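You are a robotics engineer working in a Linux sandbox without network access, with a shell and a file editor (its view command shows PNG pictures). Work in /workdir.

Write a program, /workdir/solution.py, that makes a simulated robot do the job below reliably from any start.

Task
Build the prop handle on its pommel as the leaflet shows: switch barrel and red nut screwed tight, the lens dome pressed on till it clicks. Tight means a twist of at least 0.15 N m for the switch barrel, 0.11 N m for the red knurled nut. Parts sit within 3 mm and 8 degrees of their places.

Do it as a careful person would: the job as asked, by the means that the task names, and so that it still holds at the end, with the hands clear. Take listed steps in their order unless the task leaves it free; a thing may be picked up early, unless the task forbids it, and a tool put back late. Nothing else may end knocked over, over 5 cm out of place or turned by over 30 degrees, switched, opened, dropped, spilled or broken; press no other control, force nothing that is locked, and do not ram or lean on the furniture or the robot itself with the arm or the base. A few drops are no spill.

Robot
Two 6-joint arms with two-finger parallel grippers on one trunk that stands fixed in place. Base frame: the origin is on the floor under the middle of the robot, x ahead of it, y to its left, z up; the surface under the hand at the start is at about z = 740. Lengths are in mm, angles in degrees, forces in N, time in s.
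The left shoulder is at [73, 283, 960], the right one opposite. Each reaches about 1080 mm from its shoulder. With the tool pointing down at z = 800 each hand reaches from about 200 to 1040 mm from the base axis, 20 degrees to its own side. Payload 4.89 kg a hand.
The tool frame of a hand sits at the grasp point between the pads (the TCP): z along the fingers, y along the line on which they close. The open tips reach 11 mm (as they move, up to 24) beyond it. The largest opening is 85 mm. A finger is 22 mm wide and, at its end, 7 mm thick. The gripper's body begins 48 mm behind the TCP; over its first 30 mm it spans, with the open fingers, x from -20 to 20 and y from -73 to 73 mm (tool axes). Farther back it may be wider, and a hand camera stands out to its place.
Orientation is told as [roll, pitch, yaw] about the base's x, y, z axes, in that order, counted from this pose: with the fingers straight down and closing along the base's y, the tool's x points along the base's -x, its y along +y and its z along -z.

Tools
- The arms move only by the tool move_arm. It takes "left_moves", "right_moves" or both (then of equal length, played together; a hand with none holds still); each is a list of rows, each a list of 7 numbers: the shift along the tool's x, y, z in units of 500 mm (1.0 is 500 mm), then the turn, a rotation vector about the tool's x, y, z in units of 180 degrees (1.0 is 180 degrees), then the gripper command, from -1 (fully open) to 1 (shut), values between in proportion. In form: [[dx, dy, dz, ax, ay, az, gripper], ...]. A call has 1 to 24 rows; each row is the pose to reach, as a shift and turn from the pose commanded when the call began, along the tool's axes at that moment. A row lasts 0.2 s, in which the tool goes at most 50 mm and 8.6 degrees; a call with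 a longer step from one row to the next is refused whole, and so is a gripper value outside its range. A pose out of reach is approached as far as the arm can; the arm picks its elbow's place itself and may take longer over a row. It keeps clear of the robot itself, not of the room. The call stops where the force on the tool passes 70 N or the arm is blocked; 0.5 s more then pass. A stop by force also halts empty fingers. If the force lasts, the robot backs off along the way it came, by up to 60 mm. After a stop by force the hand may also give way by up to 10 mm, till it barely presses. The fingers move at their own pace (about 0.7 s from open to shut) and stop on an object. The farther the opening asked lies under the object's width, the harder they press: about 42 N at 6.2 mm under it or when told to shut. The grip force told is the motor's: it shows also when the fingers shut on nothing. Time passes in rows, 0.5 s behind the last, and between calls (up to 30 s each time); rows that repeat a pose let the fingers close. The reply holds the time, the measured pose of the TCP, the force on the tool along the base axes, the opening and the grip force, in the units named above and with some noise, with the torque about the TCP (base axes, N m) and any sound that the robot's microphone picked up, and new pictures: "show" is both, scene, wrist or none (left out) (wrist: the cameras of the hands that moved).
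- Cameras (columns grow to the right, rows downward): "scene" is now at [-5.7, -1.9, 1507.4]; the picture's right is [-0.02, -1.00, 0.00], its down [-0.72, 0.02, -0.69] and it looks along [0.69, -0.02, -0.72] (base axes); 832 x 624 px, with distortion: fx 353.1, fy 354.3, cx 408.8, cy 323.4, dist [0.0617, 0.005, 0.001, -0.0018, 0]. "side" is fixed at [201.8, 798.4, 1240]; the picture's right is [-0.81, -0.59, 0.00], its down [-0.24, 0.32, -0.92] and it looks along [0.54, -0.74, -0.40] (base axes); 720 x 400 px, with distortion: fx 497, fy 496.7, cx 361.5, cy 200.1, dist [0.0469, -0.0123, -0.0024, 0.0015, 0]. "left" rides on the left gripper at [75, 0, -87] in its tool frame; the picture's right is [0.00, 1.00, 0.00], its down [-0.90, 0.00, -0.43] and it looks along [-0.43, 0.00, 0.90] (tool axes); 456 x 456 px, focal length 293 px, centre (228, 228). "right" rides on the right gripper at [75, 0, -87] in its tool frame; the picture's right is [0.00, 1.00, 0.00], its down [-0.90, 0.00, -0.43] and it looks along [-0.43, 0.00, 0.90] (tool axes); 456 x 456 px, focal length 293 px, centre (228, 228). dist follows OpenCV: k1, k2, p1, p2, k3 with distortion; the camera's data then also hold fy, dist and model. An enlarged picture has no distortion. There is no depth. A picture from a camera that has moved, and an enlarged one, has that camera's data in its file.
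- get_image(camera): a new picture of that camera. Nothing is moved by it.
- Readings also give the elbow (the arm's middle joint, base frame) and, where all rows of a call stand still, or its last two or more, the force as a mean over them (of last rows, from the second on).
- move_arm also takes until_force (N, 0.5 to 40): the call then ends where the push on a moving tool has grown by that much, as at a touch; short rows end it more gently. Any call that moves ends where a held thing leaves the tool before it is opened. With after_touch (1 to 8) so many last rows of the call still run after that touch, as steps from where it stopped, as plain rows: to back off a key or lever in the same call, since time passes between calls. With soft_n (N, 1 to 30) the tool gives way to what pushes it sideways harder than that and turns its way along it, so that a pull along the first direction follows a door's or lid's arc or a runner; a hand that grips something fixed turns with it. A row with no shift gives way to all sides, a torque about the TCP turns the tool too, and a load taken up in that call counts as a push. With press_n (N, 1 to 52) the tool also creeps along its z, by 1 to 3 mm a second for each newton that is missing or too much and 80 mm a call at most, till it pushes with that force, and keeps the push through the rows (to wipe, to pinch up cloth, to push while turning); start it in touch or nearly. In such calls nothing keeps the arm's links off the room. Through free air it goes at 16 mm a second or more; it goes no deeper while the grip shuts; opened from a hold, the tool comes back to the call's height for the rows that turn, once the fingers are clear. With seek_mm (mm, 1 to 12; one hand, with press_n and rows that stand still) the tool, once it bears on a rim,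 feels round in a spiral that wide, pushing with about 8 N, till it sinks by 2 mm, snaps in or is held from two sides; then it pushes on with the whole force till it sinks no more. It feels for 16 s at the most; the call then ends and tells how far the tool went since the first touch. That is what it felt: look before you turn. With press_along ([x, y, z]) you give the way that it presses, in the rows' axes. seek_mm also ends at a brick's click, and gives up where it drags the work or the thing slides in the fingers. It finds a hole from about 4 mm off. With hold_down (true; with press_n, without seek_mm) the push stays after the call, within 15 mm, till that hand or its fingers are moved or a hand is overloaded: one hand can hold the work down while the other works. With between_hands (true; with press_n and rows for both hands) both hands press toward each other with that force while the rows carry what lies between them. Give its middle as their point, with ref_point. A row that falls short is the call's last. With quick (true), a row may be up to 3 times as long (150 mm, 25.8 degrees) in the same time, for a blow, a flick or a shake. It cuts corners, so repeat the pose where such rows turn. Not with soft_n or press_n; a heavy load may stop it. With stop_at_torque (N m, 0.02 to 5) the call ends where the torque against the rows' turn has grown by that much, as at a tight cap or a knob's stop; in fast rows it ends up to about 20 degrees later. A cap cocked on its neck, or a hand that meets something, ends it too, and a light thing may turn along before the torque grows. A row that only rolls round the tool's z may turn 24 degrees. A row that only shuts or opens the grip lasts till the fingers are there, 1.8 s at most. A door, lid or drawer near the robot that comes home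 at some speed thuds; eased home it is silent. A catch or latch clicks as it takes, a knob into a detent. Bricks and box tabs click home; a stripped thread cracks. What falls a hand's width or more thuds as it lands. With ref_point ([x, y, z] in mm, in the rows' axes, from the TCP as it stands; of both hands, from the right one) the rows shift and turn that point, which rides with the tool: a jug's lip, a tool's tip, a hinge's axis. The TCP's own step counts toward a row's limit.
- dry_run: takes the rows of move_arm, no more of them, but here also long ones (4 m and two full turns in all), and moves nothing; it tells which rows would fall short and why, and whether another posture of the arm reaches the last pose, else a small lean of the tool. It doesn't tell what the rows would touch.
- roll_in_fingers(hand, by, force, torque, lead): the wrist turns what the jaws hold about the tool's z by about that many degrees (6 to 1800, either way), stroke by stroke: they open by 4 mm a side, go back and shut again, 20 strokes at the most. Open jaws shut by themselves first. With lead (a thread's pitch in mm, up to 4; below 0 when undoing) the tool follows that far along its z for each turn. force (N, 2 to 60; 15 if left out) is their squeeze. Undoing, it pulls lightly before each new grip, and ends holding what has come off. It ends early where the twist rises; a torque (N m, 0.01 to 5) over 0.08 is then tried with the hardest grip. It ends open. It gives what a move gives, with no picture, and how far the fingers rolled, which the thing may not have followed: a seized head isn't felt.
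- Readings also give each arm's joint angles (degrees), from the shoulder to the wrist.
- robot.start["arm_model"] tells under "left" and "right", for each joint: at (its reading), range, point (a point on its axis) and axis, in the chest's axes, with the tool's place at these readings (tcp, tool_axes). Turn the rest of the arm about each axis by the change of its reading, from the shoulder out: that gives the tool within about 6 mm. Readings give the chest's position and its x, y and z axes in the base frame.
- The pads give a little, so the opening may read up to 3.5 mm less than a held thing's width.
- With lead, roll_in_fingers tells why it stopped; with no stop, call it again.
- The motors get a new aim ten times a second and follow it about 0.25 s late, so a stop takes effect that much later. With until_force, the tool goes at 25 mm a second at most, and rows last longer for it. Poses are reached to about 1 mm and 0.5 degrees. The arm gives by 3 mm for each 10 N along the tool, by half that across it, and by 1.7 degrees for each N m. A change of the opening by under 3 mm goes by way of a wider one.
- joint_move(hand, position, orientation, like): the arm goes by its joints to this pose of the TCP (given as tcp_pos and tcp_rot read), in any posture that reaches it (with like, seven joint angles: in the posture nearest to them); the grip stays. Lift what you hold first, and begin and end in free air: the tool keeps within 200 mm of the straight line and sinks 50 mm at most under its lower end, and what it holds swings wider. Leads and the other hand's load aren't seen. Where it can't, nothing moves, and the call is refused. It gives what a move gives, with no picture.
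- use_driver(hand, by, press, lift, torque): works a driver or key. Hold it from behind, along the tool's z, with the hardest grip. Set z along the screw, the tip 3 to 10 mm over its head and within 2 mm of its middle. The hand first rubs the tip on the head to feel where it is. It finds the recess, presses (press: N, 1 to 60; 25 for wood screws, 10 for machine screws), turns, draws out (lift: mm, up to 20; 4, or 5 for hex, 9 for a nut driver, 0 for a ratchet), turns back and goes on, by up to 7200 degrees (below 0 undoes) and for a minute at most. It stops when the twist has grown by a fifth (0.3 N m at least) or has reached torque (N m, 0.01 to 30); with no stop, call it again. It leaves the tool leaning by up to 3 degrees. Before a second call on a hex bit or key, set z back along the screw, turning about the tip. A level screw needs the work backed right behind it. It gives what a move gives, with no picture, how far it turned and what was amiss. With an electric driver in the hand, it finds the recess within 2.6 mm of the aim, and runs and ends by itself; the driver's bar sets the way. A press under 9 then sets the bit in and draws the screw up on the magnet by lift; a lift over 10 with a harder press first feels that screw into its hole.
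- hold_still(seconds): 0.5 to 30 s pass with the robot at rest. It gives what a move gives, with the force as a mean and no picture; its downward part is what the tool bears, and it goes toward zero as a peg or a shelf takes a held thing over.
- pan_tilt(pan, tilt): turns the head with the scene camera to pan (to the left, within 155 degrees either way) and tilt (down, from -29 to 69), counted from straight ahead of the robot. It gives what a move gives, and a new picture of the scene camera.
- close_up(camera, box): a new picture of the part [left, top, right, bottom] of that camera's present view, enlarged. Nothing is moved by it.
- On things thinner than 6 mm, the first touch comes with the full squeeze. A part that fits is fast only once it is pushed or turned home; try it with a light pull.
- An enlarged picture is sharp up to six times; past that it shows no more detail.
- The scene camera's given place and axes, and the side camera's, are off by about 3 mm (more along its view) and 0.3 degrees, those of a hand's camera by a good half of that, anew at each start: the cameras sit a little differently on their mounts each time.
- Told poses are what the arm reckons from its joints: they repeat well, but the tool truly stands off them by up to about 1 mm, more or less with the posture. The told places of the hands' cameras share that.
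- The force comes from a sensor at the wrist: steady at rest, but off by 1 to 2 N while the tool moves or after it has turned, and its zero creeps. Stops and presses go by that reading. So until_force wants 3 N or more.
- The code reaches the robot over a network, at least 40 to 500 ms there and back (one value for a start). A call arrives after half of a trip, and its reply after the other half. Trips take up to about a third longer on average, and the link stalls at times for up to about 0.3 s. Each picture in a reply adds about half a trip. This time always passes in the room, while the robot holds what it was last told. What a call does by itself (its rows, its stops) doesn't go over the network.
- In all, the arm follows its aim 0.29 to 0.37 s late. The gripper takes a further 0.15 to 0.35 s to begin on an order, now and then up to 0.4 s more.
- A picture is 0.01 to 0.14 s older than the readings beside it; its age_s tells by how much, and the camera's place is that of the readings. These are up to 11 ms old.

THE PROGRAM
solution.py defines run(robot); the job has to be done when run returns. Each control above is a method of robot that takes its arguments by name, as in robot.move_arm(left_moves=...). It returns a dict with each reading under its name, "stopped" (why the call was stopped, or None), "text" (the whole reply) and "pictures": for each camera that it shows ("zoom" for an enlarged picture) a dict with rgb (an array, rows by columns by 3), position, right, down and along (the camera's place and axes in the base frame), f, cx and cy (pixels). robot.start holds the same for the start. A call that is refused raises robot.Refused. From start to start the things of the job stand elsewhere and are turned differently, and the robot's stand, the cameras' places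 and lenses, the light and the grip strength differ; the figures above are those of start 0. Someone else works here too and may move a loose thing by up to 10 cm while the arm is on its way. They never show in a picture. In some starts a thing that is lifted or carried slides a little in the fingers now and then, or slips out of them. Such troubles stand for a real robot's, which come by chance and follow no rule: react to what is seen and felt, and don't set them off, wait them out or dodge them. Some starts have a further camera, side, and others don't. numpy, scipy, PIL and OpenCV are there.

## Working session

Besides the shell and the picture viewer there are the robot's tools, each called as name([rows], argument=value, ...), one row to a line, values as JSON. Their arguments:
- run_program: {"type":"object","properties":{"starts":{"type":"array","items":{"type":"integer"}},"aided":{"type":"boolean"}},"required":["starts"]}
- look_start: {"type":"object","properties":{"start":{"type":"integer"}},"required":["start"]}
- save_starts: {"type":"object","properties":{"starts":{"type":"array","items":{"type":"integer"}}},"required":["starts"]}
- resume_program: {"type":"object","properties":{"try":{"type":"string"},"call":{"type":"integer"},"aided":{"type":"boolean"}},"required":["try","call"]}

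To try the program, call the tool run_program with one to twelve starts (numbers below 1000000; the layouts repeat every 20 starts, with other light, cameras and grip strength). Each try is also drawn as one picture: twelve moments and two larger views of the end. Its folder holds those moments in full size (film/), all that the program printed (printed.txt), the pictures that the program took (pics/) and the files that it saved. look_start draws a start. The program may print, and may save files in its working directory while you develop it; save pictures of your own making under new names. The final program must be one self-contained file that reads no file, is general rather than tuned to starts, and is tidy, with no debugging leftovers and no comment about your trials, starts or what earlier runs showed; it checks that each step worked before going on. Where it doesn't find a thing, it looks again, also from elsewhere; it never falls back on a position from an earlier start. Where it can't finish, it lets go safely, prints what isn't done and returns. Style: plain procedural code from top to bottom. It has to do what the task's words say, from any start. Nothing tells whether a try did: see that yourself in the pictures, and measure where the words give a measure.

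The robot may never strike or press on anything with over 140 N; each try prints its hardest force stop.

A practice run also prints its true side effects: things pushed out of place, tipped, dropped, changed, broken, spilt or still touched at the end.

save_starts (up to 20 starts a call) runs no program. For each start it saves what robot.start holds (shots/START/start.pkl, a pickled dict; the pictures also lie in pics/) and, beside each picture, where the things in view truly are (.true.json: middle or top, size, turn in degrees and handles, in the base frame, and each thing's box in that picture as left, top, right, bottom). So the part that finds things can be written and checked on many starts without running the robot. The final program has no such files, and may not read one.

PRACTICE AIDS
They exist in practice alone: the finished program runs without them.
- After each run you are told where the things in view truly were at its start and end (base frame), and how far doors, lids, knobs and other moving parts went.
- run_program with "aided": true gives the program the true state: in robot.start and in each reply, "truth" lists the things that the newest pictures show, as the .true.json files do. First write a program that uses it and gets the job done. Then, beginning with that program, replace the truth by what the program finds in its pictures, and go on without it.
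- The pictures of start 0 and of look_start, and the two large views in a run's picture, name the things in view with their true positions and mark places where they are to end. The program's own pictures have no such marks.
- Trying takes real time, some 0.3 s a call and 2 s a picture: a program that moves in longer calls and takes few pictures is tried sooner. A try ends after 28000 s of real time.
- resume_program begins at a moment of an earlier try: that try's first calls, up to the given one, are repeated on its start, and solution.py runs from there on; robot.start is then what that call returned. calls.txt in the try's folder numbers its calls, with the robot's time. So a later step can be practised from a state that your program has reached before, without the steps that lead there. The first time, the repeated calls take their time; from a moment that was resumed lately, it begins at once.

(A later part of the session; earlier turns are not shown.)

run_program(starts=[50,51,52,55,57,58], aided=true)

```text
start 50: the program ran to its end; ended at 1269 s after 721 calls; force stops 0; side effects: none; picture: runs/026_start50/film.png
truly, at the start (base frame, mm): belt collar middle [764.0, 415.0, 745.0], turned -22.0 degrees; leather grip ring middle [686.0, -59.0, 760.0], turned -29.0 degrees; brass spacer middle [578.0, 19.0, 755.0], turned -165.0 degrees; leather grip ring middle [844.0, 187.0, 758.0], turned -88.0 degrees; brass spacer middle [685.0, 100.0, 755.0], turned 60.0 degrees; leather grip ring middle [617.0, 261.0, 760.0], turned 34.0 degrees; brass spacer middle [515.0, 162.0, 744.0], turned 175.0 degrees; leather grip ring middle [724.0, 295.0, 760.0], turned 141.0 degrees; blue guard middle [815.0, 21.0, 755.0], turned -92.0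 degrees; green light ring middle [573.0, -246.0, 755.0], turned -156.0 degrees; finned neck middle [630.0, -125.0, 758.0], turned 65.0 degrees; white ring middle [554.0, -172.0, 753.0], turned -54.0 degrees; flared emitter middle [581.0, -371.0, 755.0], turned -108.0 degrees; switch barrel middle [600.0, -48.0, 806.0], turned 135.0 degrees; red knurled nut middle [678.0, -208.0, 757.0], turned 13.0 degrees; green lens dome middle [748.0, -228.0, 759.0], turned 177.0 degrees
truly, at the end (base frame, mm): belt collar middle [738.0, -9.0, 780.0], turned -90.0 degrees; leather grip ring middle [738.0, -2.0, 794.0], turned -31.0 degrees; brass spacer middle [738.0, -2.0, 859.0], turned -178.0 degrees; leather grip ring middle [738.0, -3.0, 820.0], turned -119.0 degrees; brass spacer middle [738.0, -2.0, 833.0], turned 51.0 degrees; leather grip ring middle [738.0, -3.0, 846.0], turned 2.0 degrees; brass spacer middle [738.0, -2.0, 807.0], turned 156.0 degrees; leather grip ring middle [739.0, -2.0, 872.0], turned 112.0 degrees; blue guard middle [739.0, -2.0, 885.0], turned -105.0 degrees; green light ring middle [739.0, -2.0, 933.0], turned -140.0 degrees; finned neck middle [739.0, -3.0, 945.0], turned 120.0 degrees; white ring middle [738.0, -3.0, 955.0], turned -104.0 degrees; flared emitter middle [738.0, -2.0, 968.0], turned -59.0 degrees; switch barrel middle [736.0, -2.0, 944.0], turned -90.0 degrees; red knurled nut middle [738.0, -2.0, 983.0], turned 3.0 degrees; green lens dome middle [738.0, -2.0, 1000.0], turned 28.0 degrees
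At the brass spacer: the right arm was stopped: stopped in row 2 (right hand): the held thing left the tool; the commanded pose is now the measured one.
At the brass spacer: the left hand missed its hold.
At the green light ring: the green light ring has slipped.
The red knurled nut took a twist of 0.27 N m.
The prop handle is built.

start 51: the program ran to its end; ended at 634 s after 194 calls; force stops 0; side effects: none; picture: runs/026_start51/film.png
truly, at the start (base frame, mm): belt collar middle [589.0, -57.0, 756.0], turned -109.0 degrees; leather grip ring middle [806.0, 91.0, 749.0], turned -116.0 degrees; brass spacer middle [710.0, 153.0, 755.0], turned 14.0 degrees; leather grip ring middle [778.0, -102.0, 760.0], turned 133.0 degrees; brass spacer middle [535.0, 14.0, 755.0], turned -43.0 degrees; leather grip ring middle [508.0, 310.0, 757.0], turned -69.0 degrees; brass spacer middle [746.0, -9.0, 755.0], turned -10.0 degrees; leather grip ring middle [777.0, 303.0, 760.0], turned 146.0 degrees; blue guard middle [663.0, 66.0, 755.0], turned -39.0 degrees; green light ring middle [791.0, -168.0, 754.0], turned -55.0 degrees; finned neck middle [469.0, -294.0, 747.0], turned -11.0 degrees; white ring middle [540.0, -453.0, 744.0], turned -31.0 degrees; flared emitter middle [664.0, -452.0, 749.0], turned -144.0 degrees; switch barrel middle [486.0, -203.0, 795.0], turned -67.0 degrees; red knurled nut middle [666.0, -274.0, 757.0], turned 102.0 degrees; green lens dome middle [706.0, -249.0, 759.0], turned 87.0 degrees
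truly, at the end (base frame, mm): belt collar middle [589.0, -57.0, 756.0], turned -109.0 degrees; leather grip ring middle [806.0, 91.0, 749.0], turned -116.0 degrees; brass spacer middle [710.0, 153.0, 755.0], turned 14.0 degrees; leather grip ring middle [778.0, -102.0, 760.0], turned 133.0 degrees; brass spacer middle [535.0, 14.0, 755.0], turned -43.0 degrees; leather grip ring middle [508.0, 310.0, 757.0], turned -69.0 degrees; brass spacer middle [746.0, -9.0, 755.0], turned -10.0 degrees; leather grip ring middle [777.0, 303.0, 760.0], turned 146.0 degrees; blue guard middle [663.0, 66.0, 755.0], turned -39.0 degrees; green light ring middle [791.0, -168.0, 754.0], turned -55.0 degrees; finned neck middle [469.0, -294.0, 747.0], turned -11.0 degrees; white ring middle [540.0, -453.0, 744.0], turned -31.0 degrees; flared emitter middle [664.0, -452.0, 749.0], turned -144.0 degrees; switch barrel middle [486.0, -203.0, 795.0], turned -67.0 degrees; red knurled nut middle [666.0, -274.0, 757.0], turned 102.0 degrees; green lens dome middle [706.0, -249.0, 759.0], turned 87.0 degrees
At the belt collar: the belt collar is not where it was seen.
At the belt collar: the belt collar is not where it was seen.
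At the belt collar: the belt collar is not where it was seen.
At the belt collar: the belt collar is not where it was seen.
At the belt collar: the belt collar is not where it was seen.
At the belt collar: the belt collar is not where it was seen.
At the belt collar: the belt collar is not where it was seen.
At the belt collar: the belt collar is not where it was seen.
At the belt collar: no belt collar is in sight.
At the belt collar: the belt collar is not where it was seen.
At the belt collar: the belt collar is not where it was seen.
At the belt collar: the belt collar is not where it was seen.
Not done: belt collar, leather grip ring, brass spacer, leather grip ring, brass spacer, leather grip ring, brass spacer, leather grip ring, blue guard, switch barrel, green light ring, finned neck, white ring, flared emitter, red knurled nut, lens dome.

start 52: the program ran to its end; ended at 2228 s after 993 calls; force stops 0; side effects: none; picture: runs/026_start52/film.png
truly, at the start (base frame, mm): belt collar middle [543.0, 227.0, 751.0], turned -162.0 degrees; leather grip ring middle [676.0, 404.0, 760.0], turned 167.0 degrees; brass spacer middle [730.0, 414.0, 752.0], turned 98.0 degrees; leather grip ring middle [708.0, -22.0, 760.0], turned 79.0 degrees; brass spacer middle [865.0, 217.0, 744.0], turned -8.0 degrees; leather grip ring middle [784.0, 203.0, 760.0], turned -8.0 degrees; brass spacer middle [831.0, 100.0, 755.0], turned 28.0 degrees; leather grip ring middle [668.0, -75.0, 760.0], turned 80.0 degrees; blue guard middle [852.0, -81.0, 751.0], turned 178.0 degrees; green light ring middle [772.0, -346.0, 744.0], turned -6.0 degrees; finned neck middle [642.0, -304.0, 758.0], turned -94.0 degrees; white ring middle [687.0, -153.0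, 755.0], turned -167.0 degrees; flared emitter middle [769.0, -62.0, 760.0], turned 177.0 degrees; switch barrel middle [559.0, -263.0, 806.0], turned -179.0 degrees; red knurled nut middle [861.0, -245.0, 746.0], turned -6.0 degrees; green lens dome middle [566.0, -111.0, 759.0], turned -50.0 degrees
truly, at the end (base frame, mm): belt collar middle [736.0, 42.0, 780.0], turned -118.0 degrees; leather grip ring middle [738.0, 47.0, 794.0], turned 119.0 degrees; brass spacer middle [738.0, 46.0, 806.0], turned -5.0 degrees; leather grip ring middle [739.0, 47.0, 819.0], turned 40.0 degrees; brass spacer middle [738.0, 47.0, 832.0], turned -60.0 degrees; leather grip ring middle [738.0, 47.0, 845.0], turned -55.0 degrees; brass spacer middle [739.0, 47.0, 858.0], turned -12.0 degrees; leather grip ring middle [739.0, 47.0, 871.0], turned 83.0 degrees; blue guard middle [738.0, 47.0, 884.0], turned 173.0 degrees; green light ring middle [739.0, 48.0, 933.0], turned 10.0 degrees; finned neck middle [739.0, 47.0, 944.0], turned 88.0 degrees; white ring middle [739.0, 48.0, 955.0], turned -158.0 degrees; flared emitter middle [738.0, 48.0, 968.0], turned 107.0 degrees; switch barrel middle [740.0, 48.0, 944.0], turned 111.0 degrees; red knurled nut middle [738.0, 47.0, 983.0], turned -6.0 degrees; green lens dome middle [738.0, 47.0, 1000.0], turned -32.0 degrees
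At the belt collar: the belt collar is not where it was seen.
At the belt collar: the belt collar is not where it was seen.
At the belt collar: the belt collar is not where it was seen.
At the belt collar: the belt collar is not where it was seen.
At the belt collar: the belt collar is not where it was seen.
At the belt collar: the belt collar is not where it was seen.
At the belt collar: no belt collar is in sight.
At the leather grip ring: the left arm fell short.
At the flared emitter: dev: cannot lay.
At the red knurled nut: the right arm fell short.
The red knurled nut took a twist of 0.32 N m.
The prop handle is built.

start 55: the program ran to its end; ended at 1290 s after 755 calls; force stops 0; side effects: none; picture: runs/026_start55/film.png
truly, at the start (base frame, mm): belt collar middle [798.0, 281.0, 756.0], turned 172.0 degrees; leather grip ring middle [550.0, -62.0, 757.0], turned 44.0 degrees; brass spacer middle [689.0, 459.0, 744.0], turned -145.0 degrees; leather grip ring middle [789.0, 402.0, 760.0], turned 110.0 degrees; brass spacer middle [726.0, 262.0, 755.0], turned 161.0 degrees; leather grip ring middle [682.0, 31.0, 760.0], turned 12.0 degrees; brass spacer middle [607.0, 192.0, 755.0], turned -152.0 degrees; leather grip ring middle [603.0, 26.0, 760.0], turned 32.0 degrees; blue guard middle [668.0, -357.0, 744.0], turned -158.0 degrees; green light ring middle [830.0, -81.0, 755.0], turned -24.0 degrees; finned neck middle [828.0, -319.0, 755.0], turned 4.0 degrees; white ring middle [894.0, -246.0, 744.0], turned 35.0 degrees; flared emitter middle [651.0, 108.0, 760.0], turned 40.0 degrees; switch barrel middle [831.0, 0.0, 806.0], turned -159.0 degrees; red knurled nut middle [572.0, -304.0, 757.0], turned -16.0 degrees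; green lens dome middle [652.0, -290.0, 759.0], turned 9.0 degrees
truly, at the end (base frame, mm): belt collar middle [738.0, 43.0, 780.0], turned -92.0 degrees; leather grip ring middle [739.0, 48.0, 794.0], turned 52.0 degrees; brass spacer middle [737.0, 48.0, 806.0], turned 177.0 degrees; leather grip ring middle [739.0, 48.0, 819.0], turned 71.0 degrees; brass spacer middle [738.0, 48.0, 832.0], turned 138.0 degrees; leather grip ring middle [739.0, 48.0, 845.0], turned -8.0 degrees; brass spacer middle [739.0, 48.0, 858.0], turned -167.0 degrees; leather grip ring middle [738.0, 48.0, 871.0], turned 25.0 degrees; blue guard middle [738.0, 48.0, 884.0], turned -114.0 degrees; green light ring middle [739.0, 48.0, 933.0], turned -15.0 degrees; finned neck middle [738.0, 48.0, 944.0], turned 69.0 degrees; white ring middle [738.0, 49.0, 955.0], turned 85.0 degrees; flared emitter middle [739.0, 47.0, 968.0], turned -13.0 degrees; switch barrel middle [740.0, 49.0, 944.0], turned 137.0 degrees; red knurled nut middle [738.0, 48.0, 983.0], turned -1.0 degrees; green lens dome middle [738.0, 48.0, 1000.0], turned -171.0 degrees
At the brass spacer: the left hand missed its hold.
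At the flared emitter: the right arm was stopped: stopped in row 13 (right hand): the held thing left the tool; the commanded pose is now the measured one.
At the red knurled nut: the right arm fell short.
The red knurled nut took a twist of 0.27 N m.
The prop handle is built.

start 57: the program ran to its end; ended at 1747 s after 928 calls; force stops 0; side effects: sh dome on the floor; picture: runs/026_start57/film.png
truly, at the start (base frame, mm): belt collar middle [651.0, 259.0, 756.0], turned -17.0 degrees; leather grip ring middle [772.0, 330.0, 760.0], turned -104.0 degrees; brass spacer middle [816.0, 258.0, 755.0], turned 92.0 degrees; leather grip ring middle [702.0, 191.0, 760.0], turned 72.0 degrees; brass spacer middle [688.0, 395.0, 755.0], turned 118.0 degrees; leather grip ring middle [850.0, 318.0, 755.0], turned 102.0 degrees; brass spacer middle [555.0, 319.0, 754.0], turned -85.0 degrees; leather grip ring middle [614.0, 419.0, 756.0], turned 9.0 degrees; blue guard middle [651.0, -326.0, 751.0], turned -9.0 degrees; green light ring middle [552.0, 5.0, 753.0], turned 17.0 degrees; finned neck middle [717.0, 128.0, 758.0], turned 78.0 degrees; white ring middle [726.0, -44.0, 755.0], turned 72.0 degrees; flared emitter middle [824.0, 29.0, 760.0], turned 43.0 degrees; switch barrel middle [523.0, -111.0, 795.0], turned -14.0 degrees; red knurled nut middle [912.0, -238.0, 746.0], turned -133.0 degrees; green lens dome middle [562.0, -192.0, 759.0], turned -81.0 degrees
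truly, at the end (base frame, mm): belt collar middle [738.0, 43.0, 780.0], turned -95.0 degrees; leather grip ring middle [738.0, 48.0, 794.0], turned -130.0 degrees; brass spacer middle [739.0, 48.0, 806.0], turned 65.0 degrees; leather grip ring middle [739.0, 47.0, 819.0], turned 53.0 degrees; brass spacer middle [738.0, 48.0, 832.0], turned 78.0 degrees; leather grip ring middle [738.0, 48.0, 845.0], turned 65.0 degrees; brass spacer middle [738.0, 48.0, 858.0], turned -102.0 degrees; leather grip ring middle [739.0, 49.0, 871.0], turned 5.0 degrees; blue guard middle [738.0, 48.0, 884.0], turned -11.0 degrees; green light ring middle [739.0, 48.0, 933.0], turned 19.0 degrees; finned neck middle [738.0, 47.0, 944.0], turned 148.0 degrees; white ring middle [738.0, 48.0, 955.0], turned 81.0 degrees; flared emitter middle [738.0, 48.0, 968.0], turned -48.0 degrees; switch barrel middle [740.0, 49.0, 944.0], turned 132.0 degrees; red knurled nut middle [738.0, 48.0, 983.0], turned -115.0 degrees; green lens dome middle [719.0, 913.0, 11.0], turned -163.0 degrees
At the flared emitter: the right arm fell short.
The red knurled nut took a twist of 0.25 N m.
At the lens dome: the right arm was stopped: stopped in row 1 (right hand): the held thing left the tool; the commanded pose is now the measured one.
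At the lens dome: the lens dome is not where it was seen.
At the lens dome: the lens dome is not where it was seen.
At the lens dome: the lens dome is not where it was seen.
At the lens dome: the right hand missed its hold.
At the lens dome: the right hand missed its hold.
At the lens dome: the right hand missed its hold.
At the lens dome: the right hand missed its hold.
At the lens dome: the right hand missed its hold.
At the lens dome: the right hand missed its hold.
At the lens dome: the right hand missed its hold.
At the lens dome: the right hand missed its hold.
Not done: lens dome.

start 58: the program ran to its end; ended at 1842 s after 946 calls; force stops 0; side effects: none; picture: runs/026_start58/film.png
truly, at the start (base frame, mm): belt collar middle [483.0, 16.0, 745.0], turned -91.0 degrees; leather grip ring middle [580.0, 186.0, 760.0], turned 100.0 degrees; brass spacer middle [546.0, 250.0, 755.0], turned -169.0 degrees; leather grip ring middle [495.0, -132.0, 755.0], turned -34.0 degrees; brass spacer middle [489.0, 191.0, 744.0], turned -159.0 degrees; leather grip ring middle [622.0, 112.0, 760.0], turned 137.0 degrees; brass spacer middle [487.0, 266.0, 744.0], turned -130.0 degrees; leather grip ring middle [467.0, 78.0, 749.0], turned -49.0 degrees; blue guard middle [747.0, -465.0, 754.0], turned -14.0 degrees; green light ring middle [526.0, -386.0, 755.0], turned 17.0 degrees; finned neck middle [701.0, -279.0, 758.0], turned -84.0 degrees; white ring middle [570.0, -259.0, 755.0], turned -122.0 degrees; flared emitter middle [784.0, -230.0, 760.0], turned -5.0 degrees; switch barrel middle [651.0, -197.0, 806.0], turned 18.0 degrees; red knurled nut middle [558.0, -134.0, 757.0], turned 125.0 degrees; green lens dome middle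 [558.0, -456.0, 759.0], turned 77.0 degrees
truly, at the end (base frame, mm): belt collar middle [689.0, -109.0, 780.0], turned -92.0 degrees; leather grip ring middle [689.0, -102.0, 794.0], turned 61.0 degrees; brass spacer middle [689.0, -102.0, 806.0], turned 149.0 degrees; leather grip ring middle [689.0, -103.0, 819.0], turned -40.0 degrees; brass spacer middle [689.0, -102.0, 832.0], turned 170.0 degrees; leather grip ring middle [689.0, -102.0, 845.0], turned 107.0 degrees; brass spacer middle [689.0, -102.0, 858.0], turned -174.0 degrees; leather grip ring middle [689.0, -102.0, 871.0], turned -68.0 degrees; blue guard middle [689.0, -102.0, 884.0], turned 16.0 degrees; green light ring middle [689.0, -103.0, 933.0], turned 63.0 degrees; finned neck middle [689.0, -101.0, 944.0], turned -65.0 degrees; white ring middle [689.0, -102.0, 955.0], turned -109.0 degrees; flared emitter middle [688.0, -102.0, 968.0], turned 17.0 degrees; switch barrel middle [689.0, -100.0, 944.0], turned 154.0 degrees; red knurled nut middle [689.0, -102.0, 983.0], turned 150.0 degrees; green lens dome middle [689.0, -102.0, 1000.0], turned -14.0 degrees
At the belt collar: the left hand missed its hold.
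At the belt collar: the left hand missed its hold.
At the belt collar: the left hand missed its hold.
At the belt collar: the belt collar has slipped.
At the brass spacer: the left arm fell short.
At the blue guard: dev: cannot lay.
At the flared emitter: dev: cannot lay.
The red knurled nut took a twist of 0.22 N m.
The prop handle is built.
```

```bash
cd /workdir; for s in 50 52 55 57 58; do echo == $s $(grep -E 'CURVE' runs/026_start$s/trace.txt | awk '{print $4,$5}'); done; for s in 51 52 58; do echo == $s; grep -E 'pick \(b|plan|recognise|!!|grip [0-9]|feel [1-9]' runs/026_start$s/trace.txt | cut -c1-130 | uniq | head -9; done
```

```text
== 50 T0.00 y206 T0.29 y190 T0.55 y180
== 52 T0.00 y152 T0.24 y110 T0.40 y64 T0.47 y36 T0.50 y22
== 55 T0.00 y164 T0.25 y120 T0.38 y76 T0.59 y48
== 57 T0.00 y164 T0.23 y122 T0.41 y90 T0.46 y60 T0.57 y46
== 58 T0.00 y200 T0.15 y158 T0.25 y128 T0.30 y100 T0.38 y76 T0.44 y64
== 51
  20   24.1   pick (belt collar <592.3 -51.3 755.3 t0.0 y-109> 0.83)
  20   24.1    plan (right <592.3 -51.3 775.0 t0.0v y-119> True) grip <-0.0 0.0 19.7 t0.0v y-10> [ 23.   0.   0. -38.] 0.1s
  23   42.1    recognise #23 belt collar -> (<591.9 -50.4 755.3 t0.0 y-109> 0.72)
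  23   42.1    recognise #23 finned neck -> (<591.3 -51.6 757.3 t0.0 y-72> 0.76)
  23   42.1    !! pick RuntimeError('the belt collar is not where it was seen')
  29   51.7   pick (belt collar <592.3 -51.4 755.3 t0.0 y-109> 0.63)
  29   51.7    plan (right <592.3 -51.4 775.0 t0.0v y-119> True) grip <0.0 0.0 19.7 t0.0v y-10> [ 23.   0.   0. -38.] 0.1s
  31   68.9    recognise #31 belt collar -> (<591.8 -50.4 755.3 t0.0 y-109> 0.73)
  31   68.9    recognise #31 finned neck -> (<591.1 -51.7 757.3 t0.0 y-29> 0.77)
== 52
  20   22.7   pick (belt collar <553.1 230.8 749.2 t18.1 y-162> 0.78)
  20   22.7    plan (left <545.8 230.5 771.7 t18.1v y-162> True) grip <0.0 -0.0 23.7 t0.0v y-0> [ -8.  18.   3. -25.] 0.0s
  23   41.3    recognise #23 belt collar -> (<548.2 229.3 754.7 t19.0 y-162> 0.64)
  23   41.3    recognise #23 white ring -> (<535.1 226.7 774.8 t38.2 y10> 0.32)
  23   41.3    recognise #23 finned neck -> (<550.1 229.6 751.4 t19.7 y-67> 0.71)
  23   41.3    !! pick RuntimeError('the belt collar is not where it was seen')
  29   51.1   pick (belt collar <553.1 230.8 749.2 t18.1 y-162> 0.58)
  29   51.1    plan (left <543.1 229.6 770.8 t18.1v y-162> True) grip <-3.0 0.0 23.7 t0.0v y-0> [ -8.  18.   3. -25.] 0.0s
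  31   67.3    recognise #31 belt collar -> (<548.4 229.7 754.6 t19.1 y-162> 0.63)
== 58
  20   20.7   pick (belt collar <485.0 21.7 744.1 t0.0 y-92> 0.82)
  20   20.7    plan (left <480.0 24.9 763.8 t0.0v y148> False) grip <-6.0 0.0 19.7 t0.0v y-120> [-30.   0.   0.   2.] 0.7s
  23   39.2    recognise #23 belt collar -> (<483.7 21.7 744.1 t0.0 y-91> 0.75)
  23   39.2    recognise #23 leather grip ring -> (<481.4 23.2 748.1 t0.0 y-121> 0.46)
  23   39.2    recognise #23 brass spacer -> (<482.1 22.6 749.6 t0.0 y-121> 0.61)
  23   39.2    recognise #23 finned neck -> (<482.4 22.6 746.1 t0.0 y-121> 0.60)
  23   39.2    recognise #23 flared emitter -> (<483.6 21.7 740.4 t0.0 y-121> 0.25)
  23   39.2    recognise #23 white ring -> (<484.5 21.2 743.1 t0.0 y-121> 0.27)
  23   39.2    plan (left <481.1 23.2 763.8 t0.0v y149> False) grip <-3.0 0.0 19.7 t0.0v y-120> [-30.   0.   0.   1.] 0.7s
```

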